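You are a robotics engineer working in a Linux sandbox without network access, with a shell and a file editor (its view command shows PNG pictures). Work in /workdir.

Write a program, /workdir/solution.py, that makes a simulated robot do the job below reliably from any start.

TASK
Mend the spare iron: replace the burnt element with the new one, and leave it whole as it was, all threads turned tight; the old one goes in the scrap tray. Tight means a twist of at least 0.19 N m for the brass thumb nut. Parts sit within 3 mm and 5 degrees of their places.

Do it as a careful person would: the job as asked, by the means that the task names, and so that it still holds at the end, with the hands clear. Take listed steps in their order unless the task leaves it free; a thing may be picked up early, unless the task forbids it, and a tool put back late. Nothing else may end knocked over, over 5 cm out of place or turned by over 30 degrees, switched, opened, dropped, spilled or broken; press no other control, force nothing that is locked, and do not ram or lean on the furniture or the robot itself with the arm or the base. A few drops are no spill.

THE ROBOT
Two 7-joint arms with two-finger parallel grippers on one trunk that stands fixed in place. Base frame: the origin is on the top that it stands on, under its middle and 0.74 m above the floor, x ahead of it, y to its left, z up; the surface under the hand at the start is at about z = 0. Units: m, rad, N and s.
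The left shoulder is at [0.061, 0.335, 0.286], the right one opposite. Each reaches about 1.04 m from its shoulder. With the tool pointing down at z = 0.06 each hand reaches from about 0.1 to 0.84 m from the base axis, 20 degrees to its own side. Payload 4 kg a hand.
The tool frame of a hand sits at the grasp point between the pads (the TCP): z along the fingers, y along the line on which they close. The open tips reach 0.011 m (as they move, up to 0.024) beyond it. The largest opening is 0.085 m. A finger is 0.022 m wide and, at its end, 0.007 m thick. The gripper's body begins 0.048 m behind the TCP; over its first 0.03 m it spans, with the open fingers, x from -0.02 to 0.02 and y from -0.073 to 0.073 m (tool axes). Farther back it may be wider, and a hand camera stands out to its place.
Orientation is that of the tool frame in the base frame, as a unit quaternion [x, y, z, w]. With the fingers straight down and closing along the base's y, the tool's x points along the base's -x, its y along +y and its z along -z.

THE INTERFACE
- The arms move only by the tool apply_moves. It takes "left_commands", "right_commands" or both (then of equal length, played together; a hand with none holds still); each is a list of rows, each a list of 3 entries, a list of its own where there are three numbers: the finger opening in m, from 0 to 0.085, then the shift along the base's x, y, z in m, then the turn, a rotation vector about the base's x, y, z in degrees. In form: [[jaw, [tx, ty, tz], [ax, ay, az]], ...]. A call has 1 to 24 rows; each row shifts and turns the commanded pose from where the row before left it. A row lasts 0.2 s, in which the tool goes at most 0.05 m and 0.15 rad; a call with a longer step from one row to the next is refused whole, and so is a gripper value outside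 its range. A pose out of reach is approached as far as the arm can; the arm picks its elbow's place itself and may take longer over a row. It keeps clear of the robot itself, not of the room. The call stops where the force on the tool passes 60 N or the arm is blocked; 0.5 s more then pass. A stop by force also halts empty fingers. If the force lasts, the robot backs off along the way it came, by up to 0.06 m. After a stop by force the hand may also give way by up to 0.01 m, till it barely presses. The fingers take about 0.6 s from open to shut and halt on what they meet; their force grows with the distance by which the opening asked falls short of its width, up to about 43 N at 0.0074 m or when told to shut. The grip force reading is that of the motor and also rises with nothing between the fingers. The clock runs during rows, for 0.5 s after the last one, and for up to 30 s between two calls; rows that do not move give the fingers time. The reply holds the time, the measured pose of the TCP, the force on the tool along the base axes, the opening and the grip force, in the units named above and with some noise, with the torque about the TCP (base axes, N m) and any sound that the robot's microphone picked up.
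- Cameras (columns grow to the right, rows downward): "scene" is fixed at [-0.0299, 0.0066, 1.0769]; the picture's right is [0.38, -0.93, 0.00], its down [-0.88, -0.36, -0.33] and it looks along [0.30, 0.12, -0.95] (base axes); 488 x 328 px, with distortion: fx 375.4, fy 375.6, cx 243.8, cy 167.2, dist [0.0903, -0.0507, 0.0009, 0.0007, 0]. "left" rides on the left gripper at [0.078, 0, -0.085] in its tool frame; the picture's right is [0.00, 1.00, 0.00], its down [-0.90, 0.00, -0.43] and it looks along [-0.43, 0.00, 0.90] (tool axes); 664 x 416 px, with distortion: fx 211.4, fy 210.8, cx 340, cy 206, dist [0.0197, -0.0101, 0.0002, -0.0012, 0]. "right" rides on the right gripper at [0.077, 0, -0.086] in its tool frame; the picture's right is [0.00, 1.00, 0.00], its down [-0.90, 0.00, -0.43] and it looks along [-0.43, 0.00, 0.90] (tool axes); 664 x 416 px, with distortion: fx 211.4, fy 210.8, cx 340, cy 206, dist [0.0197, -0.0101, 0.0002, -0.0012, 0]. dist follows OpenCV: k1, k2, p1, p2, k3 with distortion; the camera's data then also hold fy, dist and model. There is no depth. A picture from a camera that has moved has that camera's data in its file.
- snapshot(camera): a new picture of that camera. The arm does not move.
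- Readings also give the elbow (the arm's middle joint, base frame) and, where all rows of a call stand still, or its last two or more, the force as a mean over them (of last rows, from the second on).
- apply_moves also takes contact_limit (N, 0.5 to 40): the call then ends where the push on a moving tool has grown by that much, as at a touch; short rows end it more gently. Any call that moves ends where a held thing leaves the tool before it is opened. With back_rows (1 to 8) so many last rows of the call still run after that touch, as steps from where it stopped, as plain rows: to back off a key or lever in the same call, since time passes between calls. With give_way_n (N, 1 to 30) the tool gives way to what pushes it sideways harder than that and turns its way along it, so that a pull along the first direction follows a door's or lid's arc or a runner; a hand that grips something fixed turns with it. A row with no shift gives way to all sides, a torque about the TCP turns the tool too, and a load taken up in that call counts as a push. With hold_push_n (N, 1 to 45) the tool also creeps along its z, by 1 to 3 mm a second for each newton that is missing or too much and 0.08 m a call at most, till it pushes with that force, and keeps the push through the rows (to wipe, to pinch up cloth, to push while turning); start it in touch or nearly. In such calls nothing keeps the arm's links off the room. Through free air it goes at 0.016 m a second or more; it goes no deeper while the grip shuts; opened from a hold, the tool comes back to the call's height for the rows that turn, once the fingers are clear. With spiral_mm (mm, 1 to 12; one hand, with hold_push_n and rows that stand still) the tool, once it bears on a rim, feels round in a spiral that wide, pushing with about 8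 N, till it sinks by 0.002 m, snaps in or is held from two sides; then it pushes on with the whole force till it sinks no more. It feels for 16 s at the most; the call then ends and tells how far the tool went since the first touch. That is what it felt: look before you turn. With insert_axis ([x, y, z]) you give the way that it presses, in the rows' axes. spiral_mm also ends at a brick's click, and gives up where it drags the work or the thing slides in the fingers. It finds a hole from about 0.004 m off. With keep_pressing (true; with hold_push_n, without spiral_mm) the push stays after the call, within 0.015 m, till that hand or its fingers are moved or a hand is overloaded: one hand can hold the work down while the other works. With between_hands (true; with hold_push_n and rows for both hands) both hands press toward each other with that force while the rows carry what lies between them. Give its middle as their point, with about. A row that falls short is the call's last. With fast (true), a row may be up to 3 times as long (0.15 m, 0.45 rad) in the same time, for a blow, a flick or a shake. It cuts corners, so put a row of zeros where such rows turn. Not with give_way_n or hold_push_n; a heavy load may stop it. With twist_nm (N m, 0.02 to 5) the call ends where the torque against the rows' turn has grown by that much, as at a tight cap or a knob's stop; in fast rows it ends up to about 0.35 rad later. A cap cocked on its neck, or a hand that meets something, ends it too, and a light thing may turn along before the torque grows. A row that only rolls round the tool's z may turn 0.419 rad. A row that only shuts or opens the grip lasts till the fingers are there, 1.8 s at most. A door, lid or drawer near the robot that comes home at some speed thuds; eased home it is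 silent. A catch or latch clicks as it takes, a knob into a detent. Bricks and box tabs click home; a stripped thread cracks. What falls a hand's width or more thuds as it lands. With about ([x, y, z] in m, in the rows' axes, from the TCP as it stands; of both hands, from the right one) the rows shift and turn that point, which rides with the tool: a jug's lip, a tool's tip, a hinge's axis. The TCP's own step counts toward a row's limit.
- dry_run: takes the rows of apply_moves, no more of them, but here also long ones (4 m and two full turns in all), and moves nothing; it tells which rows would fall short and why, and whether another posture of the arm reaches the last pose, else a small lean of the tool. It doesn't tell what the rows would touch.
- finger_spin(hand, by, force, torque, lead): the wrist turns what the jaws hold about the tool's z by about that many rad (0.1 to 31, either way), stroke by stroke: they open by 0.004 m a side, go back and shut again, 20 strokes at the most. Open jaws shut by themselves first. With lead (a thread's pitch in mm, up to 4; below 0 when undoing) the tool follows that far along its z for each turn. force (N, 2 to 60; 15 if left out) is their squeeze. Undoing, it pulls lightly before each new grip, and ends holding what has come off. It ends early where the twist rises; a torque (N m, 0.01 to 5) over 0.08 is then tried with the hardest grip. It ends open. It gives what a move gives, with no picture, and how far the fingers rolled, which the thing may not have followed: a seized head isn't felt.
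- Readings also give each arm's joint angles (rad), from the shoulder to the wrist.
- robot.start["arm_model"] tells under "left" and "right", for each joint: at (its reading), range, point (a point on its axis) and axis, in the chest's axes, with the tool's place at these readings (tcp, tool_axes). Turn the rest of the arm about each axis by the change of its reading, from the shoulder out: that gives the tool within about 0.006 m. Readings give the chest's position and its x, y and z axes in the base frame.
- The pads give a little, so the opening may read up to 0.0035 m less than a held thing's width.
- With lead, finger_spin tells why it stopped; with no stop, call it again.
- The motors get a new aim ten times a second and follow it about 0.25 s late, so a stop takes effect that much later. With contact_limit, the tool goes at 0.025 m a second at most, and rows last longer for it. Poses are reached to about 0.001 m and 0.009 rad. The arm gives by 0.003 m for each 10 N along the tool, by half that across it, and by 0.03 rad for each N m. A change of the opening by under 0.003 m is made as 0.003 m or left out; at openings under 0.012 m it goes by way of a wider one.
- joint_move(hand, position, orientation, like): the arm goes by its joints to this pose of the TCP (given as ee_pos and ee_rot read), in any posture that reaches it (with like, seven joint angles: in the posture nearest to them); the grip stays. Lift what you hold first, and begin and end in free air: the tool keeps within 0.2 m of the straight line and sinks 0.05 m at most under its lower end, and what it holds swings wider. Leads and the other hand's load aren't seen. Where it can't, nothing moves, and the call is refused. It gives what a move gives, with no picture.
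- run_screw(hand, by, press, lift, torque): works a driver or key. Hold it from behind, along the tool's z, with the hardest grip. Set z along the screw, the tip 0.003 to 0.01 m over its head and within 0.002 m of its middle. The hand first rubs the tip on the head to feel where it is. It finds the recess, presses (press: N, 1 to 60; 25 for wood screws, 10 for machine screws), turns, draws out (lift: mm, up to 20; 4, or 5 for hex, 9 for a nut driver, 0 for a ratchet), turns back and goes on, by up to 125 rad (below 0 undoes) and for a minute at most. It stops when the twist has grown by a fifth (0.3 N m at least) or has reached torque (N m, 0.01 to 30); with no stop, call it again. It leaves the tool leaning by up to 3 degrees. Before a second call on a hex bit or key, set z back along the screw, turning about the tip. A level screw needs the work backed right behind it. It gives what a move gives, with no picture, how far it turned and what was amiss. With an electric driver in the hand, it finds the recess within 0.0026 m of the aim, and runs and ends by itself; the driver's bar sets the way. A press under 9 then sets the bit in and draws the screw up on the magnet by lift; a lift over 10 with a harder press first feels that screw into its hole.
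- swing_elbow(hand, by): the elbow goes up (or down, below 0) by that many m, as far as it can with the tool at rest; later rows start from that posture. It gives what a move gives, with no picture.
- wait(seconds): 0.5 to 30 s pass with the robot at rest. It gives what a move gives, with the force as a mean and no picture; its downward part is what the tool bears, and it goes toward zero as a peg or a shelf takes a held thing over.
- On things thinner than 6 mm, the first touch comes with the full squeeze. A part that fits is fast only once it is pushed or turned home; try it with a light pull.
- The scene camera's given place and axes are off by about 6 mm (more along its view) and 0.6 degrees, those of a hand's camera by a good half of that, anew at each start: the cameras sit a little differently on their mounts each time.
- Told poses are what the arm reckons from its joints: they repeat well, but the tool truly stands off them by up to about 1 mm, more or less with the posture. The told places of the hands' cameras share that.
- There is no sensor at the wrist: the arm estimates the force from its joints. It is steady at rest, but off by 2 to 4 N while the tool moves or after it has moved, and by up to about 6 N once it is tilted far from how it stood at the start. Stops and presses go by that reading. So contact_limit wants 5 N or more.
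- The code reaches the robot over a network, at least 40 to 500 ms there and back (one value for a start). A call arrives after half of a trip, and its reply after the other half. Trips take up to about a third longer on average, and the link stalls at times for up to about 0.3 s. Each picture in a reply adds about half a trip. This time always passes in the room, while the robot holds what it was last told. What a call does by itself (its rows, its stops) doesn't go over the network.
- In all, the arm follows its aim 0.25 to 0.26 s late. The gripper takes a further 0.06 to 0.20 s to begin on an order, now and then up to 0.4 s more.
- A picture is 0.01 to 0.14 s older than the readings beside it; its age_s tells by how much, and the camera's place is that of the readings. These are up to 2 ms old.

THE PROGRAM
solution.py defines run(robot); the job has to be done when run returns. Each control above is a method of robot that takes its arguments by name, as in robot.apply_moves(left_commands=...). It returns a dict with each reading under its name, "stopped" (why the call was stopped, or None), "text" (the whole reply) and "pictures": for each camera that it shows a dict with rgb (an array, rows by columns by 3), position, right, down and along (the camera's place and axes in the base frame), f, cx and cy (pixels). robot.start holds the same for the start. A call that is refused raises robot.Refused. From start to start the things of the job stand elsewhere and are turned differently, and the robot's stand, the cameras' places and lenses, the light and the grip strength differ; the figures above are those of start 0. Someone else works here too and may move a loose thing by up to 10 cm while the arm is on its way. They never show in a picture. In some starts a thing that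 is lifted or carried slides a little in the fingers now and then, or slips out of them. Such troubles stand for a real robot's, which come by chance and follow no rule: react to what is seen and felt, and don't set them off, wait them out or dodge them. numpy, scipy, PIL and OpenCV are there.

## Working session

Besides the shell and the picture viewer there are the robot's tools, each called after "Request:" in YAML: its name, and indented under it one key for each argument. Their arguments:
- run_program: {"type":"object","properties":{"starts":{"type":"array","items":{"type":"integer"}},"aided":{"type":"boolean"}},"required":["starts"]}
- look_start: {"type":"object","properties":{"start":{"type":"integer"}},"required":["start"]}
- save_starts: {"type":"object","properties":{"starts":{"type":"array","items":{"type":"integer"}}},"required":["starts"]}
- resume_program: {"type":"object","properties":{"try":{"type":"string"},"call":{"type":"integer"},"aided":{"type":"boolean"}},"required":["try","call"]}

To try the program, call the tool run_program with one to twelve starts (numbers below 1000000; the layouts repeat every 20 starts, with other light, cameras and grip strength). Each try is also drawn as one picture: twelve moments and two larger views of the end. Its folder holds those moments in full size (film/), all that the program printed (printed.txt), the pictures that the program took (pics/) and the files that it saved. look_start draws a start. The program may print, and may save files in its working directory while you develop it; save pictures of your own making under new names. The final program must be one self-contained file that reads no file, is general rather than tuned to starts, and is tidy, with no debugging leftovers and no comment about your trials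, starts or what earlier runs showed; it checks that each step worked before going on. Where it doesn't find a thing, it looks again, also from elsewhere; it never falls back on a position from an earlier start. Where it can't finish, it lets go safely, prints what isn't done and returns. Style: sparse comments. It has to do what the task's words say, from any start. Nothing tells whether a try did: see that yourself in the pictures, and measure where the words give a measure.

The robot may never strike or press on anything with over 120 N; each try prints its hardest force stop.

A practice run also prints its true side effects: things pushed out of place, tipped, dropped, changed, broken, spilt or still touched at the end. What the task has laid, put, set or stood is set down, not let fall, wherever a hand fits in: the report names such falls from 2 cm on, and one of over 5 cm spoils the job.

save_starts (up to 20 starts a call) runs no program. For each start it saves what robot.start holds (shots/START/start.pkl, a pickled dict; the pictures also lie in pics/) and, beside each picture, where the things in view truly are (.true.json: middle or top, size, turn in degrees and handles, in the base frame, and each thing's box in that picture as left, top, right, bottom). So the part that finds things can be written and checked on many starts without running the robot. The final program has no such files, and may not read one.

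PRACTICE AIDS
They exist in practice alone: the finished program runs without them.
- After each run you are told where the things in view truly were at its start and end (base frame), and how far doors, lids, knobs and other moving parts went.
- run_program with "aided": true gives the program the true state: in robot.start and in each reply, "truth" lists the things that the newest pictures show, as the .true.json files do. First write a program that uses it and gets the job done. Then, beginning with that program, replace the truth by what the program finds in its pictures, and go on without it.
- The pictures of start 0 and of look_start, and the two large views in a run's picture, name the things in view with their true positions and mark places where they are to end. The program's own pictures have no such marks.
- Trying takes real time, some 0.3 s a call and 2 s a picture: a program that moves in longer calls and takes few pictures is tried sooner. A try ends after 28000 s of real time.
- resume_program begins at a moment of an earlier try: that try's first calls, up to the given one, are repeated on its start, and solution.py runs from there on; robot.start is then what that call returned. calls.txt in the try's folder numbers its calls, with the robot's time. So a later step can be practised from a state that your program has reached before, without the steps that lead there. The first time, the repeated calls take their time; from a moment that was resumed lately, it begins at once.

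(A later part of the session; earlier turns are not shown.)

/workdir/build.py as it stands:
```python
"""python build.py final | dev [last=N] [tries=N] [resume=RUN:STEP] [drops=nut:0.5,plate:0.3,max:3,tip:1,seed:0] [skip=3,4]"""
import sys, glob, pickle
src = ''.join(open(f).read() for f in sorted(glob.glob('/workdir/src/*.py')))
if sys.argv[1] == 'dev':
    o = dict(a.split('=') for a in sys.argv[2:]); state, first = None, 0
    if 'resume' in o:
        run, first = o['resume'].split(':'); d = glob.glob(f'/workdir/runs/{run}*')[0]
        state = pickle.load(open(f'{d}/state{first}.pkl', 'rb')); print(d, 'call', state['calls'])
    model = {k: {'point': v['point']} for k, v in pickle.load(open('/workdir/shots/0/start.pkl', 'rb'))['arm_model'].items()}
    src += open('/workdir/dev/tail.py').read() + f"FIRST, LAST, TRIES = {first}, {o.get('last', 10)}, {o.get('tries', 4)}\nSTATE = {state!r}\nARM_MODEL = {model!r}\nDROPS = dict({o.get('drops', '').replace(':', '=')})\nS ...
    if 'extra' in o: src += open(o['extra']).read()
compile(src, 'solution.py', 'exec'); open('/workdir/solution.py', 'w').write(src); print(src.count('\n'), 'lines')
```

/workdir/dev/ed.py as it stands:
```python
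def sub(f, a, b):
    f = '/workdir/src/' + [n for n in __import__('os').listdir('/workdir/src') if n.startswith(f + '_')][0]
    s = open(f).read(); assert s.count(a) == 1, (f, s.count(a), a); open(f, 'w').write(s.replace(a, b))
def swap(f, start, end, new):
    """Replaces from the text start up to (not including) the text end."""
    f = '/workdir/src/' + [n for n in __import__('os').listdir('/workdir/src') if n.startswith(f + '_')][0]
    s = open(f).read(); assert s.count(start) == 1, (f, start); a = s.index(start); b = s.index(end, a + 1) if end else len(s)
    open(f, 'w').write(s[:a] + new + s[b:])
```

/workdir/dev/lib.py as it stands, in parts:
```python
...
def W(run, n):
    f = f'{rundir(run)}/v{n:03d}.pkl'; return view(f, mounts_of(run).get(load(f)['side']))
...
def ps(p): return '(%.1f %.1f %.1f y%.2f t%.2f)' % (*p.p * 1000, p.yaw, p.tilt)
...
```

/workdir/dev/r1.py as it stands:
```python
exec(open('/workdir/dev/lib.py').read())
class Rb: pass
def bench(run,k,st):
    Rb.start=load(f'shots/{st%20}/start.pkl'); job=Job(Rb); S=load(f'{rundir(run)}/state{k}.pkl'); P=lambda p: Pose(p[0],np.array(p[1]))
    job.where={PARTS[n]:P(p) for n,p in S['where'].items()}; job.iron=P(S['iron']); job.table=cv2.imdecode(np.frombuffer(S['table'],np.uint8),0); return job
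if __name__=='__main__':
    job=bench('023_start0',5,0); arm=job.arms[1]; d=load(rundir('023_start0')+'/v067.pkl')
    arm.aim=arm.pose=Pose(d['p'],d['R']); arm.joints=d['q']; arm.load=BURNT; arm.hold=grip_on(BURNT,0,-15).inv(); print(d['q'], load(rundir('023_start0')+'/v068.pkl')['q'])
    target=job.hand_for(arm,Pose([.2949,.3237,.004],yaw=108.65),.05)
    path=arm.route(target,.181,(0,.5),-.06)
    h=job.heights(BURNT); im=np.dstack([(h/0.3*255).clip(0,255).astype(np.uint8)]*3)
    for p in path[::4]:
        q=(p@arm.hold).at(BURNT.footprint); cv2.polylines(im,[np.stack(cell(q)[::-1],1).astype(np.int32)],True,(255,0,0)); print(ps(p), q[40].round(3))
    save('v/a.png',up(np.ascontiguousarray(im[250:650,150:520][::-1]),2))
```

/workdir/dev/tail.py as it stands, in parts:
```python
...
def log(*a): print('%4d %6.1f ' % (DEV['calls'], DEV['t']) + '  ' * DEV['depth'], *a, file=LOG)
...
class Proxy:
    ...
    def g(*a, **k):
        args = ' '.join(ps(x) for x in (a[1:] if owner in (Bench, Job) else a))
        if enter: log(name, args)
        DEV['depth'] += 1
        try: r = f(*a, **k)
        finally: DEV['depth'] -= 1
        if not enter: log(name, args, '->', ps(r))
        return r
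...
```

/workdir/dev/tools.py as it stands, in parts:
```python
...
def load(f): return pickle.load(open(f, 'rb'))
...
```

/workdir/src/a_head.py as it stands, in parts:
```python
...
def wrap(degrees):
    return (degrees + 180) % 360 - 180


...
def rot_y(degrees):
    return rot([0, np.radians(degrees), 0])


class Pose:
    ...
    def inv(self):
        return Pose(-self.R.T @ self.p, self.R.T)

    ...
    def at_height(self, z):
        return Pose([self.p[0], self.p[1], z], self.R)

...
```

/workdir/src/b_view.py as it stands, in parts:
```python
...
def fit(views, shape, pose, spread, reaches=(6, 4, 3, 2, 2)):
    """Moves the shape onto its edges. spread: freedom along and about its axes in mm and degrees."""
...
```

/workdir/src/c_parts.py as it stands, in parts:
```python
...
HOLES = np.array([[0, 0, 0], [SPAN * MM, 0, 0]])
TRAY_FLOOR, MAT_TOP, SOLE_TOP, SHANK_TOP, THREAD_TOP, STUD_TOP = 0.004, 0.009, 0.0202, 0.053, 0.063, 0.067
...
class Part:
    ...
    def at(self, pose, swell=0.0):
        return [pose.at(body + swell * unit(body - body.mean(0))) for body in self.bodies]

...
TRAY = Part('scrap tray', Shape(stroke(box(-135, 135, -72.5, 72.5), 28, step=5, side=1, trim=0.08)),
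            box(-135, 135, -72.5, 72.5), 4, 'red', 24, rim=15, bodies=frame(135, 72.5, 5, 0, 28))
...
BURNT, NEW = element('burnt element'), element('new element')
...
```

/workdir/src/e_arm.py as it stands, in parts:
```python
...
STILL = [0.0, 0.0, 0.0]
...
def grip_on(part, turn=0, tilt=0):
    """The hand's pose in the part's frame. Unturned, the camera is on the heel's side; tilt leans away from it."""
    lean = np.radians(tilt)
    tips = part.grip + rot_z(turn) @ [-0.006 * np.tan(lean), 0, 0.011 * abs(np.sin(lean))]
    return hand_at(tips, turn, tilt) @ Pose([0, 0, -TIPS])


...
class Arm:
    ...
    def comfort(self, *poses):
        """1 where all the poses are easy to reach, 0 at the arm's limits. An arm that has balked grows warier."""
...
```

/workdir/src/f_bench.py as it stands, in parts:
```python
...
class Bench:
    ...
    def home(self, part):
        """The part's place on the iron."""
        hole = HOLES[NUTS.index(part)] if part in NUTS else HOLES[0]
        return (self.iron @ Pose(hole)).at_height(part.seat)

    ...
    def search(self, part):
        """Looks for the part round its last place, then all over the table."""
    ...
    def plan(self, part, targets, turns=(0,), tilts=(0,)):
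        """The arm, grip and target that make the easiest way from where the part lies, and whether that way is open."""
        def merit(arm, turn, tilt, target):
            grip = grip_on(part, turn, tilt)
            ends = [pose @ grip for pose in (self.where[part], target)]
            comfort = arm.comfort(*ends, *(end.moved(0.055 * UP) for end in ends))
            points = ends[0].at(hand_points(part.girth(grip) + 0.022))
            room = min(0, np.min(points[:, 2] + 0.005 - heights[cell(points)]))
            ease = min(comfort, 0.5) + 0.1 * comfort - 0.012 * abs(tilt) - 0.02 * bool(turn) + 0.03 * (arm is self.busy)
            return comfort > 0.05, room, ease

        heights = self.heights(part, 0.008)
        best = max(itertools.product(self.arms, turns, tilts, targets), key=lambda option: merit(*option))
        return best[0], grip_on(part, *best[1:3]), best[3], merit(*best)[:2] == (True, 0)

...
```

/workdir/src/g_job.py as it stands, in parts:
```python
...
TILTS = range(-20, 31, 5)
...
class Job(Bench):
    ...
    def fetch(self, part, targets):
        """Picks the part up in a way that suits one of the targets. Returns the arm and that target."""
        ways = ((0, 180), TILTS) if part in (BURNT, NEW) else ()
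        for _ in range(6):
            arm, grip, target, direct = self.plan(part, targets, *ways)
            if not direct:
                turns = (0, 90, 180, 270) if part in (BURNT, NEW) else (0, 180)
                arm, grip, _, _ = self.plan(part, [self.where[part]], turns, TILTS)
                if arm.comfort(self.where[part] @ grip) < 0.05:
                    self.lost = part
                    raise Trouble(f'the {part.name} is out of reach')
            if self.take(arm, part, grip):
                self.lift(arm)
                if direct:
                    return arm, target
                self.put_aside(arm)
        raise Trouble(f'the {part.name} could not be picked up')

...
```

```bash
cd /workdir; awk '/===== 6/,/===== 7/' runs/035_start218/log.txt | grep -v "swing_elbow\|   T " | sed 's/  */ /g' | cut -c1-170 | head -150
```

```text
 230 410.4 ===== 6 fit the new element
 230 410.4 plan new element [(279.4 172.2 20.2 y-89.93 t0.00)] [0 180] range(-20, 31, 5) -> [left (37.0 0.0 29.0 y-0.00 t180.00) (279.4 172.2 20.2 y-89.93 t0.00) True]
 230 410.4 take left new element (37.0 0.0 29.0 y-0.00 t180.00)
 234 420.5 go (323.5 -250.5 79.3 y-152.74 t180.00) err (-0.2 0.1 0.2 a0.4) F [-0. -1. -1.]
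 235 420.5 look 55 left (323.3 -250.4 79.5 y-152.82 t179.66) w 0.0459 F [-0.2 -0.7 -0.6]
 235 420.5 settle [v55] new element (356.9 -236.7 0.1 y-152.59 t0.05) d [ 1. 3. -0.1] [-0.03 -0.04 0.15] met 0.94 vis 0.75
 236 423.8 feel left (324.1 -253.7 29.1 y-152.59 t180.00) -> 0.0000
 237 423.8 look 56 left (324.4 -253.8 29.2 y-152.82 t179.89) w 0.0459 F [-0.2 0.5 0.1]
 237 423.8 settle [v56] new element (356.9 -237.0 0.3 y-152.58 t0.07) d [0.1 0.3 0.2] [-0.07 -0. 0.01] met 0.94 vis 0.57
 238 425.4 lift left
 239 426.8 feel left (324.1 -253.7 44.2 y-152.64 t179.98) 20 -> 0.0000
 241 428.1 look 57 left (324.2 -252.9 68.9 y-152.82 t179.84) w 0.0241 F [-0.5 -1.3 -1.3]
 241 428.1 sight_iron left
 241 428.1 route left 0.145 0 of 1 rows 12 cost 0.000
 243 432.5 go (227.2 116.4 145.0 y-89.69 t179.96) err (0.3 -0.2 0.4 a0.2) F [ 1. -0. -1.]
 244 432.5 look 58 left (227.5 116.2 145.4 y-89.51 t179.89) w 0.0241 F [ 0.7 -0.5 -1.1]
 245 434.5 go (342.2 135.8 145.0 y-89.69 t179.96) err (-0.7 0.0 1.1 a0.3) F [ 0. -1. -1.]
 246 434.5 look 59 left (341.5 135.8 146.1 y-89.59 t179.66) w 0.0241 F [ 0.2 -0.7 -1. ]
 247 435.6 go (277.2 135.7 145.0 y-89.69 t179.96) err (-0.7 -0.5 0.8 a0.1) F [ 0. 0. -1.]
 247 435.6 settle [v58 v59] sole (279.9 171.3 20.9 y-89.76 t0.04) d [0.9 0.5 0.7] [-0. -0.04 0.16] met 0.99 vis 0.34
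 247 435.6 get_past left (279.9 171.3 67.0 y-89.76 t0.00) 0.0012
 248 435.6 look 60 left (276.5 135.2 145.8 y-89.68 t179.84) w 0.0241 F [ 0.1 0.1 -0.6]
 249 438.9 go (278.6 135.7 102.1 y-89.72 t179.54) err (0.5 0.3 -0.4 a0.2) F [ 0. -1. 0.]
 250 438.9 look 61 left (279.1 136.0 101.7 y-89.68 t179.74) w 0.0241 F [ 0.3 -1.1 0.5]
 251 439.8 go (278.8 135.7 98.9 y-89.70 t179.71) err (0.3 0.3 -0.6 a0.1) F [ 1. -1. 0.]
 252 440.9 feel left (278.8 135.7 88.9 y-89.70 t179.71) 6 -> 0.0000
 253 440.9 look 62 left (279.0 135.6 90.1 y-89.84 t178.69) w 0.0241 F [-1. 0.7 4.7]
 253 440.9 get_past left (279.9 171.3 53.0 y-89.76 t0.00) 0.0007
 254 440.9 look 63 left (279.0 135.6 90.1 y-89.84 t178.69) w 0.0241 F [-1. 0.7 4.7]
 255 441.9 go (278.7 136.3 88.8 y-89.81 t178.91) err (0.3 -0.5 0.4 a0.5) F [-0. -1. 4.]
 256 441.9 look 64 left (279.0 135.8 89.2 y-89.84 t178.46) w 0.0241 F [-0.4 -1. 4.1]
 257 442.8 go (279.0 136.2 86.2 y-89.78 t178.78) err (-0.0 -0.5 1.2 a0.6) F [-0. 0. 5.]
 258 443.9 !! apply_moves {'contact_limit': 6} stopped in row 3 (left hand): the force on the tool changed by as much as was asked; the commanded pose now lies on the row
 260 446.0 feel left (279.0 136.2 76.2 y-89.78 t178.78) 6 -> 0.0000
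 261 446.0 look 65 left (279.6 136.4 75.9 y-89.51 t179.17) w 0.0241 F [ 0.6 -0.6 -1.9]
 262 447.3 go (278.9 134.9 88.0 y-89.83 t178.05) err (0.3 0.4 -0.5 a0.4) F [ 1. 0. -2.]
 263 447.3 look 66 left (279.2 135.3 87.5 y-89.68 t177.71) w 0.0241 F [ 0.7 0.2 -1.5]
 264 448.2 go (279.0 135.1 85.2 y-89.94 t177.60) err (0.2 -0.3 0.0 a0.4) F [2. 1. 0.]
 265 449.4 feel left (279.0 135.1 75.2 y-89.94 t177.60) 6 -> 0.0000
 266 449.4 look 67 left (279.2 134.8 76.9 y-89.84 t178.28) w 0.0241 F [1.3 0.9 3.9]
 267 450.7 go (279.0 134.6 87.8 y-89.81 t176.94) err (0.2 0.7 -1.0 a0.4) F [ 0. -1. -1.]
 268 450.7 look 68 left (279.2 135.3 86.8 y-89.75 t176.59) w 0.0241 F [ 0.1 -0.7 -1.2]
 269 451.6 go (279.0 134.4 84.9 y-89.80 t176.64) err (0.2 -0.6 -0.4 a0.2) F [ 1. -1. -1.]
 270 452.6 !! apply_moves {'contact_limit': 6} stopped in row 2 (left hand): the force on the tool changed by as much as was asked; the commanded pose now lies on the row
 272 454.6 !! apply_moves {'contact_limit': 6} stopped in row 3 (left hand): the force on the tool changed by as much as was asked; the commanded pose now lies on the row
 272 454.6 feel left (279.0 134.4 74.9 y-89.80 t176.64) 6 -> 0.0076
 273 454.6 look 69 left (279.1 134.4 82.5 y-89.67 t176.27) w 0.0241 F [ 0.3 -1.3 0.5]
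 274 455.6 go (278.0 134.8 87.9 y-90.02 t176.86) err (1.0 0.5 -0.0 a0.4) F [ 2. -2. -3.]
 275 455.6 look 70 left (279.0 135.3 87.9 y-89.85 t176.51) w 0.0241 F [ 2.5 -1.6 -2.7]
 276 456.5 go (278.4 134.5 85.0 y-90.14 t176.73) err (0.6 -0.1 0.6 a0.3) F [ 2. -1. -1.]
 277 457.7 !! apply_moves {'contact_limit': 6} stopped in row 3 (left hand): the force on the tool changed by as much as was asked; the commanded pose now lies on the row
 279 459.6 !! apply_moves {'contact_limit': 6} stopped in row 3 (left hand): the force on the tool changed by as much as was asked; the commanded pose now lies on the row
 279 459.6 feel left (278.4 134.5 75.0 y-90.14 t176.73) 6 -> 0.0070
 280 459.6 look 71 left (279.3 133.9 82.0 y-90.00 t176.76) w 0.0241 F [ 1.8 -1.2 -0.6]
 281 460.7 go (279.2 133.8 87.6 y-90.16 t177.05) err (-0.1 0.0 -0.1 a0.3) F [ 2. -1. -2.]
 282 460.7 look 72 left (279.1 133.8 87.5 y-90.09 t176.90) w 0.0241 F [ 2.1 -1.1 -1.5]
 283 461.6 go (278.9 133.9 84.8 y-90.14 t176.84) err (0.1 -0.4 0.6 a0.5) F [ 2. -1. -1.]
 284 463.1 !! apply_moves {'contact_limit': 6} stopped in row 3 (left hand): the force on the tool changed by as much as was asked; the commanded pose now lies on the row
 286 465.0 !! apply_moves {'contact_limit': 6} stopped in row 2 (left hand): the force on the tool changed by as much as was asked; the commanded pose now lies on the row
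 286 465.0 feel left (278.9 133.9 74.8 y-90.14 t176.84) 6 -> 0.0034
 287 465.0 look 73 left (279.0 133.9 78.2 y-90.16 t177.49) w 0.0241 F [ 0.7 -1.4 0. ]
 288 466.1 go (278.9 135.0 87.9 y-90.38 t176.23) err (0.4 0.1 -0.5 a0.5) F [ 3. -1. -2.]
 289 466.1 look 74 left (279.3 135.1 87.4 y-90.33 t175.78) w 0.0241 F [ 2.7 -1.2 -2. ]
 290 467.0 go (279.0 134.9 84.7 y-90.36 t175.91) err (-0.1 -0.1 0.3 a0.3) F [ 3. -0. -0.]
 291 468.1 !! apply_moves {'contact_limit': 6} stopped in row 3 (left hand): the force on the tool changed by as much as was asked; the commanded pose now lies on the row
 293 470.1 !! apply_moves {'contact_limit': 6} stopped in row 3 (left hand): the force on the tool changed by as much as was asked; the commanded pose now lies on the row
 293 470.1 feel left (279.0 134.9 74.7 y-90.36 t175.91) 6 -> 0.0071
 294 470.1 look 75 left (278.8 134.9 81.8 y-90.25 t176.11) w 0.0241 F [ 1.9 -0.2 -0.1]
 295 471.2 go (279.4 133.9 87.5 y-90.35 t176.15) err (-0.4 -0.4 0.2 a0.5) F [ 2. -0. -2.]
 296 471.2 look 76 left (279.0 133.5 87.7 y-90.33 t175.70) w 0.0241 F [ 1.6 -0.3 -1.6]
 297 472.1 go (279.8 133.5 84.6 y-90.43 t176.06) err (-0.2 -0.1 0.2 a0.3) F [ 1. -0. -0.]
 298 473.5 !! apply_moves {'contact_limit': 6} stopped in row 3 (left hand): the force on the tool changed by as much as was asked; the commanded pose now lies on the row
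 300 475.5 !! apply_moves {'contact_limit': 6} stopped in row 2 (left hand): the force on the tool changed by as much as was asked; the commanded pose now lies on the row
 300 475.5 feel left (279.8 133.5 74.6 y-90.43 t176.06) 6 -> 0.0031
 301 475.5 look 77 left (280.0 133.8 77.7 y-90.72 t176.75) w 0.0241 F [ 0.2 0.1 -0.6]
 302 476.6 go (279.0 134.8 87.6 y-90.74 t175.38) err (0.6 0.2 0.3 a0.2) F [ 2. -2. -2.]
 303 476.6 look 78 left (279.6 135.0 87.9 y-90.57 t175.30) w 0.0241 F [ 2.1 -1.9 -1.7]
 304 477.5 go (279.0 134.9 84.8 y-90.63 t175.23) err (0.1 -0.6 0.6 a0.6) F [ 2. -2. 0.]
 305 478.6 !! apply_moves {'contact_limit': 6} stopped in row 3 (left hand): the force on the tool changed by as much as was asked; the commanded pose now lies on the row
 307 480.9 !! apply_moves {'contact_limit': 6} stopped in row 3 (left hand): the force on the tool changed by as much as was asked; the commanded pose now lies on the row
 309 483.0 !! apply_moves {'contact_limit': 6} stopped in row 2 (left hand): the force on the tool changed by as much as was asked; the commanded pose now lies on the row
 309 483.0 feel left (279.0 134.9 74.8 y-90.63 t175.23) 6 -> 0.0025
 310 483.0 look 79 left (279.6 134.8 77.3 y-90.81 t176.11) w 0.0241 F [ 1. -0.5 1.8]
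 311 484.3 go (279.4 133.2 87.6 y-90.88 t174.57) err (-0.1 0.7 -0.6 a0.3) F [ 3. -0. -3.]
 312 484.3 look 80 left (279.3 133.9 87.0 y-90.83 t174.31) w 0.0241 F [ 3.2 -0.4 -2.6]
 313 485.1 go (278.9 132.8 84.5 y-90.81 t174.32) err (0.5 -0.2 0.0 a0.4) F [ 2. -0. -1.]
 314 486.2 !! apply_moves {'contact_limit': 6} stopped in row 2 (left hand): the force on the tool changed by as much as was asked; the commanded pose now lies on the row
 316 488.1 !! apply_moves {'contact_limit': 6} stopped in row 3 (left hand): the force on the tool changed by as much as was asked; the commanded pose now lies on the row
 316 488.1 feel left (278.9 132.8 74.5 y-90.81 t174.32) 6 -> 0.0078
 317 488.1 look 81 left (279.8 132.7 82.3 y-91.14 t174.40) w 0.0241 F [1.1 0.3 0.6]
 318 489.2 go (280.0 134.8 87.6 y-90.66 t174.59) err (-0.1 -0.3 -0.5 a0.6) F [ 1. -1. -2.]
 319 489.2 look 82 left (279.9 134.5 87.1 y-91.14 t174.16) w 0.0241 F [ 1.1 -0.7 -2.5]
 320 490.0 go (280.0 134.6 84.3 y-90.68 t174.39) err (-0.3 0.1 0.6 a0.5) F [ 1. -1. -1.]
 321 491.2 !! apply_moves {'contact_limit': 6} stopped in row 3 (left hand): the force on the tool changed by as much as was asked; the commanded pose now lies on the row
 323 493.4 !! apply_moves {'contact_limit': 6} stopped in row 3 (left hand): the force on the tool changed by as much as was asked; the commanded pose now lies on the row
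 325 495.2 feel left (280.0 134.6 74.3 y-90.68 t174.39) 6 -> 0.0000
 326 495.2 look 83 left (279.4 134.1 76.1 y-90.74 t175.52) w 0.0241 F [ 0.3 -0.2 3.7]
 326 495.2 TROUBLE the new element does not go onto the studs
 326 495.2 free_hands 
 328 497.6 look 84 left (279.1 134.6 141.8 y-90.91 t174.48) w 0.0241 F [ 0.4 0.1 -1.8]
 328 497.6 put_aside left
 328 497.6 free_spot left (281.2 -128.7 0.0 y-89.76 t0.00) -> (281.2 -128.7 0.0 y-89.76 t0.00)
 328 497.6 set_down left (281.2 -128.7 0.0 y-89.76 t0.00)
 328 497.6 route left 0.146 0 of 1 rows 9 cost 0.000
 330 501.4 go (280.0 -166.9 68.5 y-90.36 t173.33) err (-0.5 -0.2 -0.5 a0.4) F [ 0. 0. -1.]
 331 501.4 look 85 left (279.5 -167.1 68.0 y-90.42 t172.94) w 0.0241 F [ 0.5 0. -1.3]
 332 502.5 go (280.2 -166.8 65.2 y-90.36 t173.29) err (-0.5 0.6 -1.0 a0.2) F [-0. -0. -1.]
 333 505.1 feel left (280.2 -166.8 27.2 y-90.36 t173.29) -> 0.0000
 333 505.1 release left
 336 507.2 look 86 left (279.7 -173.0 77.4 y-90.35 t173.26) w 0.0380 F [-0.2 -0.7 -1.1]
 336 507.2 settle [v86] new element (280.6 -129.1 0.0 y-89.91 t0.05) d [ 0.4 -0.6 0. ] [-0.01 -0.05 -0.15] met 0.92 vis 0.70
 338 510.3 find_iron 
 341 514.8 look 87 left (279.8 70.0 199.7 y-180.00 t179.77) w 0.0848 F [ 0.5 -1.3 0.6]
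 341 514.8 settle [v87] sole (278.0 172.1 20.2 y-89.74 t0.00) d [-0.7 -1.9 0. ] [-0. 0. 0.02] met 0.92 vis 0.60
 341 514.8 settle [v87] mat (279.6 69.7 0.5 y90.08 t0.08) d [1. 0.6 0.5] [ 0.06 -0.06 -0.27] met 0.93 vis 1.00
 341 514.8 settle [v87] mat (279.6 69.7 0.6 y90.08 t0.08) d [ 0.2 -1.2 0.6] [ 0.06 -0.06 -0.29] met 0.93 vis 1.00
 341 514.8 plan new element [(278.0 172.1 20.2 y-89.74 t0.00)] [0 180] range(-20, 31, 5) -> [left (37.0 0.0 29.0 y180.00 t180.00) (278.0 172.1 20.2 y-89.74 t0.00) True]
 341 514.8 take left new element (37.0 0.0 29.0 y180.00 t180.00)
 344 520.7 go (280.7 -166.1 79.1 y90.09 t180.00) err (-0.1 -0.3 -0.5 a0.3) F [-1. -0. 1.]
 345 520.7 look 88 left (280.6 -166.4 78.6 y89.84 t179.84) w 0.0459 F [-1. -0.3 1.3]
 345 520.7 settle [v88] new element (278.8 -128.5 -0.1 y-89.90 t0.03) d [-0.6 -1.8 -0.2] [0.02 0.02 0.01] met 0.89 vis 0.71
 346 524.0 feel left (278.9 -165.5 28.9 y90.10 t180.00) -> 0.0000
 347 524.0 look 89 left (279.2 -165.4 28.5 y89.84 t179.84) w 0.0459 F [-0.3 -1.3 -0.2]
 347 524.0 settle [v89] new element (278.8 -128.5 0.3 y-89.90 t0.08) d [ 0. -0. 0.4] [0.03 0.07 0. ] met 0.86 vis 0.62
 348 525.3 lift left
 349 526.7 feel left (278.9 -165.5 43.8 y90.04 t179.97) 20 -> 0.0000
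 351 528.2 look 90 left (278.8 -165.4 69.1 y89.84 t179.84) w 0.0241 F [ 0.4 -1.3 -1.8]
 351 528.2 sight_iron left
 351 528.2 route left 0.146 0 of 1 rows 9 cost 0.000
 353 531.9 go (229.2 115.9 144.7 y89.92 t179.51) err (-0.2 0.3 -0.2 a0.3) F [ 0. 0. -0.]
 354 531.9 look 91 left (229.0 116.2 144.5 y90.00 t179.74) w 0.0241 F [ 0.2 0.3 -0.5]
 355 533.9 go (343.9 135.6 144.7 y89.92 t179.51) err (-0.8 -0.2 0.8 a0.2) F [-0. 0. -0.]
 356 533.9 look 92 left (343.1 135.4 145.5 y90.00 t179.68) w 0.0241 F [-0.5 0. -0.4]
 357 535.8 go (278.9 135.3 144.7 y89.92 t179.51) err (1.0 -0.5 -0.7 a0.2) F [ 0. -1. -0.]
 357 535.8 settle [v91 v92] sole (278.6 171.9 20.9 y-89.92 t0.02) d [0.2 0.6 0.7] [ 0. 0.02 -0.17] met 0.96 vis 0.37
 357 535.8 get_past left (278.6 171.9 67.0 y-89.92 t0.00) 0.0012
 358 535.8 look 93 left (279.9 134.8 144.0 y90.00 t179.68) w 0.0241 F [ 0.3 -1.4 -0.4]
 359 538.3 go (279.5 135.6 101.8 y89.78 t179.63) err (0.5 0.7 -0.6 a0.3) F [-0. -0. -1.]
 360 538.3 look 94 left (280.0 136.3 101.2 y90.00 t179.84) w 0.0241 F [-0.4 -0.3 -0.6]
 361 539.1 go (279.6 135.9 98.5 y89.77 t179.77) err (0.4 -0.7 -0.4 a0.2) F [ 0. -0. -0.]
 362 540.3 feel left (279.6 135.9 88.5 y89.77 t179.77) 6 -> 0.0000
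 363 540.3 look 95 left (280.0 136.1 88.4 y90.00 t179.84) w 0.0241 F [ 0.1 -0.6 0.6]
 363 540.3 get_past left (278.6 171.9 53.0 y-89.92 t0.00) 0.0007
 364 540.3 look 96 left (280.0 136.1 88.4 y90.00 t179.84) w 0.0241 F [ 0.1 -0.6 0.6]
 365 542.0 go (279.4 135.7 87.8 y89.87 t179.78) err (0.7 0.2 0.8 a0.2) F [-0. -1. 0.]
 366 542.0 look 97 left (280.1 135.9 88.6 y90.00 t179.68) w 0.0241 F [-0.1 -0.6 0.5]
 367 543.1 go (279.5 135.5 85.0 y89.89 t179.63) err (0.2 -0.1 0.4 a0.2) F [ 0. -1. 0.]
 368 544.3 feel left (279.5 135.5 75.0 y89.89 t179.63) 6 -> 0.0000
 369 544.3 look 98 left (280.0 135.0 76.6 y90.00 t178.62) w 0.0241 F [ 0.5 -0.1 3.4]
 370 545.6 go (279.4 135.0 87.6 y89.92 t179.34) err (-0.0 0.1 -0.5 a0.4) F [ 0. -1. -2.]
```

```bash
cd /workdir; cat > dev/q4.py <<'E'
exec(open('/workdir/dev/lib.py').read())
run=sys.argv[1]; turn=float(sys.argv[4]) if len(sys.argv)>4 else 0
hold=grip_on(NEW,turn,0).inv()
for n in range(int(sys.argv[2]),int(sys.argv[3])):
    v=W(run,n); spread=(3,2,2,0.1,3,1)
    r=fit([v],NEW.held,v.tool@hold,spread,(4,3,2,2)); hold=v.tool.inv()@r.pose
    r2=max((fit([v], NEW.held, v.tool @ Pose(STILL, rot_y(tip)) @ hold, spread, (4,3,2,2)) for tip in (0,-2,2,-4,4)),key=lambda r:r.met)
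    print(n,ps(v.tool),'| %.2f %.2f'%(r.met,r.shown),(r.pose.at(HOLES)*1e3).round(1).ravel(),'| %.2f'%r2.met,(r2.pose.at(HOLES)[:,2]*1e3).round(1), [(t['centre'],t['yaw'],t['tilt']) for t in v.truth if ('new el' in t['name'] or 'sole' in t['name']) and 'tilt' in t])
E
python dev/q4.py 035_start218 57 85
```

```text
57 (324.2 -252.9 68.9 y-152.82 t179.84) | 0.92 0.43 [ 357.9 -238.4   40.   196.5 -320.4   39.6] | 0.95 [40.  39.8] [([0.269, -0.282, 0.052], -153.0, 0), ([0.281, 0.07, 0.038], -90.0, 0)]
58 (227.5 116.2 145.4 y-89.51 t179.89) | 0.91 0.44 [228.3 152.1 116.3 229.5 -28.9 115.4] | 0.92 [116.2 116.3] [([0.228, 0.053, 0.128], -90.0, 0), ([0.281, 0.07, 0.038], -90.0, 0)]
59 (341.5 135.8 146.1 y-89.59 t179.66) | 0.92 0.43 [342.2 171.3 116.9 343.1  -9.7 116.7] | 0.92 [116.9 117.1] [([0.342, 0.073, 0.129], -90.0, 0), ([0.281, 0.07, 0.038], -90.0, 0)]
60 (276.5 135.2 145.8 y-89.68 t179.84) | 0.92 0.42 [277.8 171.1 117.  278.7  -9.9 115.6] | 0.92 [117.  115.6] [([0.277, 0.072, 0.128], -90.0, 0), ([0.281, 0.07, 0.038], -90.0, 0)]
61 (279.1 136.0 101.7 y-89.68 t179.74) | 0.93 0.43 [280.1 171.7  72.9 280.9  -9.3  72.9] | 0.93 [72.9 72.9] [([0.279, 0.073, 0.084], -90.0, 0), ([0.281, 0.07, 0.038], -90.0, 0)]
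62 (279.0 135.6 90.1 y-89.84 t178.69) | 0.88 0.43 [280.2 170.6  60.2 280.6 -10.4  63. ] | 0.92 [59.7 67.5] [([0.279, 0.072, 0.075], -90.0, 3), ([0.281, 0.07, 0.038], -90.0, 0)]
63 (279.0 135.6 90.1 y-89.84 t178.69) | 0.90 0.43 [280.3 170.5  60.2 280.7 -10.4  63.2] | 0.93 [59.7 67.4] [([0.279, 0.072, 0.075], -90.0, 3), ([0.281, 0.07, 0.038], -90.0, 0)]
64 (279.0 135.8 89.2 y-89.84 t178.46) | 0.87 0.44 [280.  170.8  58.8 280.3 -10.2  62.6] | 0.93 [58.4 67.4] [([0.279, 0.072, 0.075], -90.0, 3), ([0.281, 0.07, 0.038], -90.0, 0)]
65 (279.6 136.4 75.9 y-89.51 t179.17) | 0.77 0.43 [280.3 171.6  45.6 281.8  -9.4  48.4] | 0.87 [45.1 55.8] [([0.28, 0.074, 0.063], -90.0, 4), ([0.281, 0.07, 0.038], -90.0, 0)]
66 (279.2 135.3 87.5 y-89.68 t177.71) | 0.76 0.43 [280.1 171.7  58.8 281.7  -9.2  52.2] | 0.88 [58.2 59.2] [([0.28, 0.073, 0.071], -90.0, 1), ([0.281, 0.07, 0.038], -90.0, 0)]
67 (279.2 134.8 76.9 y-89.84 t178.28) | 0.77 0.41 [280.3 170.9  47.4 281.7 -10.1  45.8] | 0.87 [47.2 51.5] [([0.28, 0.073, 0.062], -90.0, 2), ([0.281, 0.07, 0.038], -90.0, 0)]
68 (279.2 135.3 86.8 y-89.75 t176.59) | 0.79 0.41 [280.  172.4  58.2 281.8  -8.5  52.5] | 0.88 [58.  57.3] [([0.28, 0.074, 0.07], -90.0, 1), ([0.281, 0.07, 0.038], -90.0, 0)]
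69 (279.1 134.4 82.5 y-89.67 t176.27) | 0.86 0.39 [280.  171.2  54.  281.7  -9.8  51.5] | 0.87 [53.8 53.6] [([0.28, 0.073, 0.065], -90.0, 0), ([0.281, 0.07, 0.038], -90.0, 0)]
70 (279.0 135.3 87.9 y-89.85 t176.51) | 0.87 0.39 [279.7 172.3  59.1 281.4  -8.7  57.6] | 0.87 [59.1 57.6] [([0.279, 0.074, 0.07], -90.0, 0), ([0.281, 0.07, 0.038], -90.0, 0)]
71 (279.3 133.9 82.0 y-90.00 t176.76) | 0.87 0.39 [279.8 170.9  53.6 281.1 -10.1  52.5] | 0.88 [53.6 52.5] [([0.279, 0.072, 0.065], -90.0, 0), ([0.281, 0.07, 0.038], -90.0, 0)]
72 (279.1 133.8 87.5 y-90.09 t176.90) | 0.90 0.39 [280.2 170.5  58.7 281.1 -10.5  58.5] | 0.90 [58.7 58.5] [([0.28, 0.072, 0.07], -90.0, 1), ([0.281, 0.07, 0.038], -90.0, 0)]
73 (279.0 133.9 78.2 y-90.16 t177.49) | 0.86 0.39 [279.9 170.2  48.5 281.3 -10.7  52.3] | 0.87 [48.6 51.7] [([0.279, 0.072, 0.063], -90.0, 2), ([0.28, 0.07, 0.038], -90.0, 0)]
74 (279.3 135.1 87.4 y-90.33 t175.78) | 0.87 0.38 [280.3 172.3  58.7 281.1  -8.7  58.5] | 0.88 [58.5 61.3] [([0.28, 0.074, 0.07], -90.0, 0), ([0.28, 0.07, 0.038], -90.0, 0)]
75 (278.8 134.9 81.8 y-90.25 t176.11) | 0.86 0.38 [280.  171.6  53.3 281.   -9.4  53.3] | 0.86 [53.3 53.2] [([0.279, 0.073, 0.065], -90.0, 0), ([0.28, 0.07, 0.038], -90.0, 0)]
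76 (279.0 133.5 87.7 y-90.33 t175.70) | 0.88 0.38 [279.8 170.8  59.3 280.8 -10.2  58.2] | 0.88 [59.4 57.2] [([0.279, 0.072, 0.07], -90.0, 0), ([0.28, 0.07, 0.038], -90.0, 0)]
77 (280.0 133.8 77.7 y-90.72 t176.75) | 0.88 0.38 [280.7 170.3  48.2 280.8 -10.6  52.6] | 0.88 [48.2 53. ] [([0.28, 0.072, 0.062], -90.0, 2), ([0.28, 0.07, 0.038], -90.0, 0)]
78 (279.6 135.0 87.9 y-90.57 t175.30) | 0.89 0.38 [280.5 172.1  59.1 280.7  -8.9  59.4] | 0.90 [59.1 58.4] [([0.279, 0.074, 0.071], -90.0, 0), ([0.28, 0.07, 0.038], -90.0, 0)]
79 (279.6 134.8 77.3 y-90.81 t176.11) | 0.84 0.38 [280.  171.5  47.7 280.2  -9.5  52.6] | 0.86 [47.6 53. ] [([0.279, 0.073, 0.062], -90.0, 2), ([0.28, 0.07, 0.038], -90.0, 0)]
80 (279.3 133.9 87.0 y-90.83 t174.31) | 0.86 0.38 [280.4 171.7  58.5 280.3  -9.3  58.1] | 0.87 [58.5 58.2] [([0.279, 0.073, 0.07], -90.0, 0), ([0.28, 0.07, 0.038], -90.0, 0)]
81 (279.8 132.7 82.3 y-91.14 t174.40) | 0.86 0.38 [280.7 170.   53.9 279.9 -11.   53.2] | 0.86 [54. 52.] [([0.279, 0.072, 0.065], -91.0, 0), ([0.28, 0.07, 0.038], -90.0, 0)]
82 (279.9 134.5 87.1 y-91.14 t174.16) | 0.84 0.38 [280.8 172.1  58.9 280.   -8.9  57.8] | 0.85 [59.1 55.2] [([0.279, 0.074, 0.07], -91.0, 0), ([0.28, 0.07, 0.038], -90.0, 0)]
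83 (279.4 134.1 76.1 y-90.74 t175.52) | 0.84 0.38 [281.  170.9  46.2 280.2 -10.   52.1] | 0.88 [45.8 55.6] [([0.279, 0.073, 0.061], -91.0, 2), ([0.28, 0.07, 0.038], -90.0, 0)]
84 (279.1 134.6 141.8 y-90.91 t174.48) | 0.89 0.38 [280.7 172.2 112.6 279.7  -8.7 116.1] | 0.90 [112.4 117.9] [([0.279, 0.074, 0.126], -91.0, 1), ([0.28, 0.07, 0.038], -90.0, 0)]
```

```bash
cd /workdir; cat > dev/h2.py <<'E'
import re,glob,sys,collections
R=collections.defaultdict(list)
for f in sorted(sum((glob.glob('/workdir/runs/%s_*/log.txt'%r) for r in sys.argv[1].split(',')),[])):
    L=open(f).read().split('\n'); step=None; cur=None
    for l in L:
        m=re.search(r'===== (\d+)',l)
        if m: step=int(m[1]); cur=None
        m=re.search(r' take (\w+) (new element|pressure plate|cover) \(.* y(\S+) t(\S+)\)',l)
        if m and step in (6,7,8): key=(m[2],abs(round(float(m[3])))); cur=None
        if 'sight_iron' in l: cur=[]; R[key].append(cur)
        if 'get_past' in l: cur.append(0)
        if re.search(r'feel .* 6 ->',l) and step in (6,7,8) and cur: cur[-1]+=1
for k,v in sorted(R.items()):
    v=[x for x in v if x]; print(k,len(v),collections.Counter(tuple(x) for x in v).most_common())
E
python dev/h2.py 026,027,029,031,032,033,035
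```

```text
('cover', 0) 67 [((1, 1), 54), ((2, 1), 8), ((3, 1), 4), ((4, 1), 1)]
('new element', 0) 56 [((1, 1), 37), ((1, 2), 8), ((1, 3), 4), ((1, 6), 3), ((1, 4), 2), ((1, 8), 1), ((1, 10), 1)]
('new element', 180) 15 [((1, 1), 9), ((1, 2), 3), ((1, 4), 1), ((5, 1), 1), ((1, 6), 1)]
('pressure plate', 0) 69 [((1, 1), 56), ((1, 2), 11), ((1, 3), 1), ((2, 1), 1)]
```

```bash
cd /workdir; cat > dev/q5.py <<'E'
exec(open('/workdir/dev/lib.py').read())
import re
rows=[]
for f in sorted(sum((glob.glob('/workdir/runs/%s_*/log.txt'%r) for r in sys.argv[1].split(',')),[])):
    run=f.split('/')[-2]; step=None; hold=None; inside=False; felt=False
    for l in open(f):
        m=re.search(r'===== (\d+)',l)
        if m: step=int(m[1])
        if step!=6: continue
        m=re.search(r' take \w+ new element \((\S+) (\S+) (\S+) y(\S+) t(\S+)\)',l)
        if m:
            hold=min((grip_on(NEW,a,t) for a in (0,180) for t in TILTS),key=lambda g:np.linalg.norm(g.p*1e3-[float(x) for x in m.groups()[:3]])+abs(wrap(g.yaw-float(m[4])))+abs(g.tilt-float(m[5]))).inv(); inside=False; turn=abs(round(float(m[4])))
        if 'get_past' in l: inside=True
        if 'release' in l or 'TROUBLE' in l: inside=False
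        if re.search(r'feel .* 6 ->',l): felt=True
        m=re.search(r' look (\d+) ',l)
        if m and inside:
            v=W(run,int(m[1])); spread=(3,2,2,0.1,3,1)
            fs=[fit([v], NEW.held, v.tool @ Pose(STILL, rot_y(tip)) @ hold, spread, (4,3,2,2)) for tip in (0,-2,2,-4,4)]
            best=max(fs,key=lambda r:r.met); hold=v.tool.inv()@best.pose
            t=[t for t in v.truth if 'new el' in t['name'] and 'tilt' in t]
            if t:
                h=best.pose.p[2]*1e3; nose=h+(t[0]['centre'][2]*1e3-12-h)*181/99
                rows.append((run,int(m[1]),turn,felt,nose,[(r.met,r.shown,r.pose.at(HOLES)[1,2]*1e3) for r in fs]))
            felt=False
pickle.dump(rows,open('/workdir/dev/tips.pkl','wb'))
E
python dev/q5.py 031,032,033,035; cat > dev/q6.py <<'E'
import pickle,numpy as np
rows=pickle.load(open('/workdir/dev/tips.pkl','rb'))
def pick(fs,margin,stop):
    r=fs[0]
    for o in fs[1:]:
        if r[0]>=stop: break
        if (o[0]-.35)*o[1]>(r[0]-.35)*r[1]+margin: r=o
    return r
def pick2(fs,margin):
    r=max(fs,key=lambda o:o[0]); return r if r[0]>fs[0][0]+margin else fs[0]
for turn in (0,180):
  for felt in (False,True):
    rs=[r for r in rows if r[2]==turn and r[3]==felt]; print(turn,felt,len(rs))
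    for name,f in [('now',lambda fs:pick(fs,.015,.8))]+[('merit %.3f'%m,lambda fs,m=m:pick(fs,m,2)) for m in (.015,.008,.004,0)]+[('met %.3f'%m,lambda fs,m=m:pick2(fs,m)) for m in (.03,.015,0)]:
        e=np.array([f(r[5])[2]-r[4] for r in rs]); print('   %-12s mean %.2f sd %.2f  >2.5: %d  >3.5: %d'%(name,e.mean(),e.std(),(abs(e)>2.5).sum(),(abs(e)>3.5).sum()))
E
python dev/q6.py
```

```text
0 False 190
   now          mean 0.12 sd 1.54  >2.5: 13  >3.5: 7
   merit 0.015  mean -0.04 sd 1.38  >2.5: 14  >3.5: 7
   merit 0.008  mean -0.24 sd 1.72  >2.5: 22  >3.5: 11
   merit 0.004  mean -0.36 sd 1.92  >2.5: 31  >3.5: 17
   merit 0.000  mean -0.59 sd 2.27  >2.5: 42  >3.5: 26
   met 0.030    mean 0.01 sd 1.36  >2.5: 13  >3.5: 6
   met 0.015    mean -0.02 sd 1.37  >2.5: 16  >3.5: 5
   met 0.000    mean -0.03 sd 1.63  >2.5: 25  >3.5: 9
0 True 114
   now          mean -0.15 sd 1.37  >2.5: 5  >3.5: 1
   merit 0.015  mean -0.20 sd 1.48  >2.5: 6  >3.5: 2
   merit 0.008  mean -0.29 sd 1.70  >2.5: 11  >3.5: 5
   merit 0.004  mean -0.50 sd 2.02  >2.5: 17  >3.5: 11
   merit 0.000  mean -0.62 sd 2.26  >2.5: 23  >3.5: 16
   met 0.030    mean -0.04 sd 1.31  >2.5: 5  >3.5: 1
   met 0.015    mean -0.04 sd 1.35  >2.5: 6  >3.5: 1
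   met 0.000    mean -0.24 sd 1.88  >2.5: 16  >3.5: 8
180 False 47
   now          mean 0.16 sd 0.62  >2.5: 0  >3.5: 0
   merit 0.015  mean 0.16 sd 0.62  >2.5: 0  >3.5: 0
   merit 0.008  mean 0.16 sd 0.62  >2.5: 0  >3.5: 0
   merit 0.004  mean 0.16 sd 0.62  >2.5: 0  >3.5: 0
   merit 0.000  mean 0.16 sd 0.63  >2.5: 0  >3.5: 0
   met 0.030    mean 0.16 sd 0.62  >2.5: 0  >3.5: 0
   met 0.015    mean 0.16 sd 0.62  >2.5: 0  >3.5: 0
   met 0.000    mean 0.16 sd 0.63  >2.5: 0  >3.5: 0
180 True 27
   now          mean 0.30 sd 0.64  >2.5: 0  >3.5: 0
   merit 0.015  mean 0.30 sd 0.64  >2.5: 0  >3.5: 0
   merit 0.008  mean 0.28 sd 0.65  >2.5: 0  >3.5: 0
   merit 0.004  mean 0.28 sd 0.65  >2.5: 0  >3.5: 0
   merit 0.000  mean 0.28 sd 0.66  >2.5: 0  >3.5: 0
   met 0.030    mean 0.30 sd 0.64  >2.5: 0  >3.5: 0
   met 0.015    mean 0.28 sd 0.65  >2.5: 0  >3.5: 0
   met 0.000    mean 0.28 sd 0.66  >2.5: 0  >3.5: 0
```

```bash
cd /workdir; grep -h " take .* burnt element" runs/03[1235]*/log.txt | sed 's/.* take //' | awk '{print $1,$7,$8}' | sort | uniq -c; cat > dev/e3.py <<'E'
import sys; sys.path.insert(0,'dev')
from ed import *
sub('f', """        \"\"\"The arm, grip and target that make the easiest way from where the part lies, and whether that way is open.\"\"\"
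""", """        \"\"\"The arm, grip and target that make the easiest way from where the part lies, and whether that way is open.

        The first of the turns is preferred.
        \"\"\"
""")
sub('f', """            ease = min(comfort, 0.5) + 0.1 * comfort - 0.012 * abs(tilt) - 0.02 * bool(turn) + 0.03 * (arm is self.busy)
            return comfort > 0.05, room, ease
""", """            liking = 0.07 * (turn == turns[0]) + 0.03 * (arm is self.busy) - 0.012 * abs(tilt)
            return comfort > 0.05, room, min(comfort, 0.5) + 0.1 * comfort + liking
""")
sub('g', "ways = ((0, 180), TILTS) if part in (BURNT, NEW) else ()", "ways = {BURNT: ((0, 180), TILTS), NEW: ((180, 0), TILTS)}.get(part, ())")
E
python dev/e3.py; cat > dev/q7.py <<'E'
exec(open('/workdir/dev/r1.py').read().split("if __name__")[0])
for f in sorted(glob.glob('runs/03[125]_*/state6.pkl')):
    run=f.split('/')[1]; st=int(run.split('start')[1])
    try: job=bench(run,6,st)
    except Exception as e: print(run,e); continue
    job.busy=job.arms[load(f)['busy']]
    out=[]
    for turns in ((0,180),(180,0)):
        arm,grip,t,d=job.plan(NEW,[job.home(NEW)],turns,TILTS)
        out.append('%s y%4.0f t%3.0f %s c%.2f'%(arm.side[0],abs(grip.yaw),180-grip.tilt,d,arm.comfort(job.where[NEW]@grip,t@grip)))
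    print(run,st%20,' | '.join(out))
E
python dev/q7.py
```

```text
      5 left y-0.00 t175.00)
     12 left y-0.00 t180.00)
      5 right y-0.00 t165.00)
      4 right y-0.00 t170.00)
      8 right y-0.00 t180.00)
     15 right y180.00 t180.00)
031_start40 0 l y   0 t  0 True c0.90 | l y 180 t  0 True c0.90
031_start41 1 r y 180 t 10 True c0.54 | r y 180 t 10 True c0.54
031_start42 2 r y   0 t 10 True c0.65 | r y 180 t 10 True c0.51
031_start43 3 l y   0 t  0 True c0.88 | l y 180 t  0 True c0.88
031_start44 4 l y   0 t  0 True c0.89 | l y 180 t  0 True c0.89
031_start46 6 r y   0 t  5 True c0.66 | r y 180 t  5 True c0.55
031_start47 7 l y   0 t  0 True c0.96 | l y 180 t  0 True c0.96
031_start48 8 r y 180 t 10 True c0.13 | r y 180 t 10 True c0.13
031_start49 9 l y   0 t  5 True c0.83 | l y 180 t  5 True c0.83
031_start50 10 l y   0 t  0 True c0.80 | l y 180 t  0 True c0.80
031_start51 11 r y   0 t  5 True c0.64 | l y 180 t  5 True c0.69
032_start52 12 r y   0 t  0 True c1.00 | l y 180 t  0 True c0.90
032_start53 13 l y   0 t  5 True c0.61 | l y 180 t  5 True c0.61
032_start54 14 l y   0 t  0 True c1.00 | l y 180 t  0 True c1.00
032_start55 15 l y   0 t  0 True c1.00 | l y 180 t  0 True c1.00
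032_start56 16 l y   0 t  0 True c0.81 | l y 180 t  0 True c0.81
032_start57 17 r y   0 t  5 True c0.78 | r y 180 t  0 True c0.42
032_start58 18 l y   0 t  0 True c0.88 | l y 180 t  0 True c0.88
032_start59 19 r y 180 t 15 True c0.68 | r y 180 t 15 True c0.68
032_start60 0 l y   0 t  0 True c0.90 | l y 180 t  0 True c0.90
032_start61 1 r y 180 t 10 True c0.56 | r y 180 t 10 True c0.56
032_start62 2 r y   0 t 10 True c0.64 | r y 180 t 10 True c0.51
032_start63 3 l y   0 t  0 True c0.88 | l y 180 t  0 True c0.88
035_start200 0 l y   0 t  0 True c0.88 | l y 180 t  0 True c0.88
035_start203 3 l y   0 t  0 True c0.89 | l y 180 t  0 True c0.89
035_start205 5 r y   0 t  0 True c0.52 | r y 180 t  0 True c0.52
035_start206 6 r y   0 t  5 True c0.67 | r y 180 t  5 True c0.55
035_start207 7 l y   0 t  0 True c0.93 | l y 180 t  0 True c0.93
035_start209 9 l y   0 t  5 True c0.83 | l y 180 t  5 True c0.83
035_start211 11 l y   0 t  5 True c0.70 | l y 180 t  5 True c0.70
035_start212 12 r y   0 t  0 True c1.00 | l y 180 t  0 True c0.88
035_start214 14 l y   0 t  0 True c1.00 | l y 180 t  0 True c1.00
035_start217 17 r y   0 t  5 True c0.78 | r y 180 t  0 True c0.42
035_start218 18 l y   0 t  0 True c0.89 | l y 180 t  0 True c0.89
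035_start219 19 r y 180 t 15 True c0.69 | r y 180 t 15 True c0.69
```

```bash
cd /workdir; cat > dev/q8.py <<'E'
exec(open('/workdir/dev/r1.py').read().split("if __name__")[0])
seen=set()
for f in sorted(glob.glob('runs/03[125]_*/state5.pkl')):
    run=f.split('/')[1]; st=int(run.split('start')[1])
    if st%20 in seen: continue
    seen.add(st%20); job=bench(run,5,st); job.busy=job.arms[load(f)['busy']]
    places=[job.where[TRAY].at_height(TRAY_FLOOR) @ Pose([0, 0, 0], yaw=yaw) @ Pose(-BURNT.middle) for yaw in (0, 180)]
    out=[]
    for turns in ((0,180),(180,0)):
        arm,grip,t,d=job.plan(BURNT,places,turns,TILTS)
        out.append('%s y%4.0f t%3.0f %s c%.2f turn %4.0f'%(arm.side[0],abs(grip.yaw),180-grip.tilt,d,arm.comfort(job.where[BURNT]@grip,t@grip),wrap(t.yaw-job.where[BURNT].yaw)))
    print(run,st%20,' | '.join(out))
E
python dev/q8.py
```

```text
031_start40 0 r y   0 t 15 True c0.86 turn -161 | r y 180 t 10 True c0.49 turn -161
031_start41 1 r y   0 t  0 True c0.70 turn  -17 | r y 180 t  0 True c1.00 turn  163
031_start42 2 r y   0 t  0 True c1.00 turn  -15 | r y 180 t  0 True c0.99 turn  165
031_start43 3 l y   0 t  5 True c0.61 turn   17 | l y 180 t  5 True c0.61 turn   17
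031_start44 4 r y   0 t 15 True c0.82 turn -165 | l y 180 t 10 True c0.41 turn   15
031_start46 6 l y   0 t  0 True c0.88 turn -165 | l y 180 t  0 True c0.88 turn -165
031_start47 7 r y 180 t  0 True c0.56 turn  163 | r y 180 t  0 True c0.56 turn  163
031_start48 8 r y   0 t  0 True c0.91 turn    4 | r y 180 t  0 True c0.99 turn -176
031_start49 9 l y   0 t  0 True c0.81 turn -172 | l y 180 t  0 True c0.81 turn -172
031_start50 10 r y 180 t  0 True c0.92 turn  174 | r y 180 t  0 True c0.92 turn  174
031_start51 11 r y   0 t 15 True c0.65 turn -163 | l y 180 t  0 True c0.28 turn   17
032_start52 12 r y   0 t 10 True c0.73 turn -160 | r y 180 t 10 True c0.50 turn -160
032_start53 13 l y   0 t  0 True c0.48 turn  -12 | r y 180 t  0 True c0.92 turn  168
032_start54 14 r y 180 t  0 True c0.79 turn  169 | r y 180 t  0 True c0.79 turn  169
032_start55 15 l y   0 t  0 True c0.62 turn  -15 | r y 180 t  0 True c0.92 turn  165
032_start56 16 l y   0 t  0 True c0.82 turn  -15 | l y 180 t  0 True c0.82 turn  -15
032_start57 17 r y   0 t  0 True c0.93 turn -173 | r y 180 t  0 True c0.91 turn -173
032_start58 18 l y   0 t  5 True c0.45 turn   10 | l y 180 t  5 True c0.45 turn   10
032_start59 19 r y 180 t  0 True c0.91 turn  171 | r y 180 t  0 True c0.91 turn  171
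035_start205 5 r y   0 t  0 True c0.58 turn -179 | r y 180 t  0 True c0.80 turn -179
```

```bash
cd /workdir; python build.py dev tries=7
```

```text
1908 lines
```

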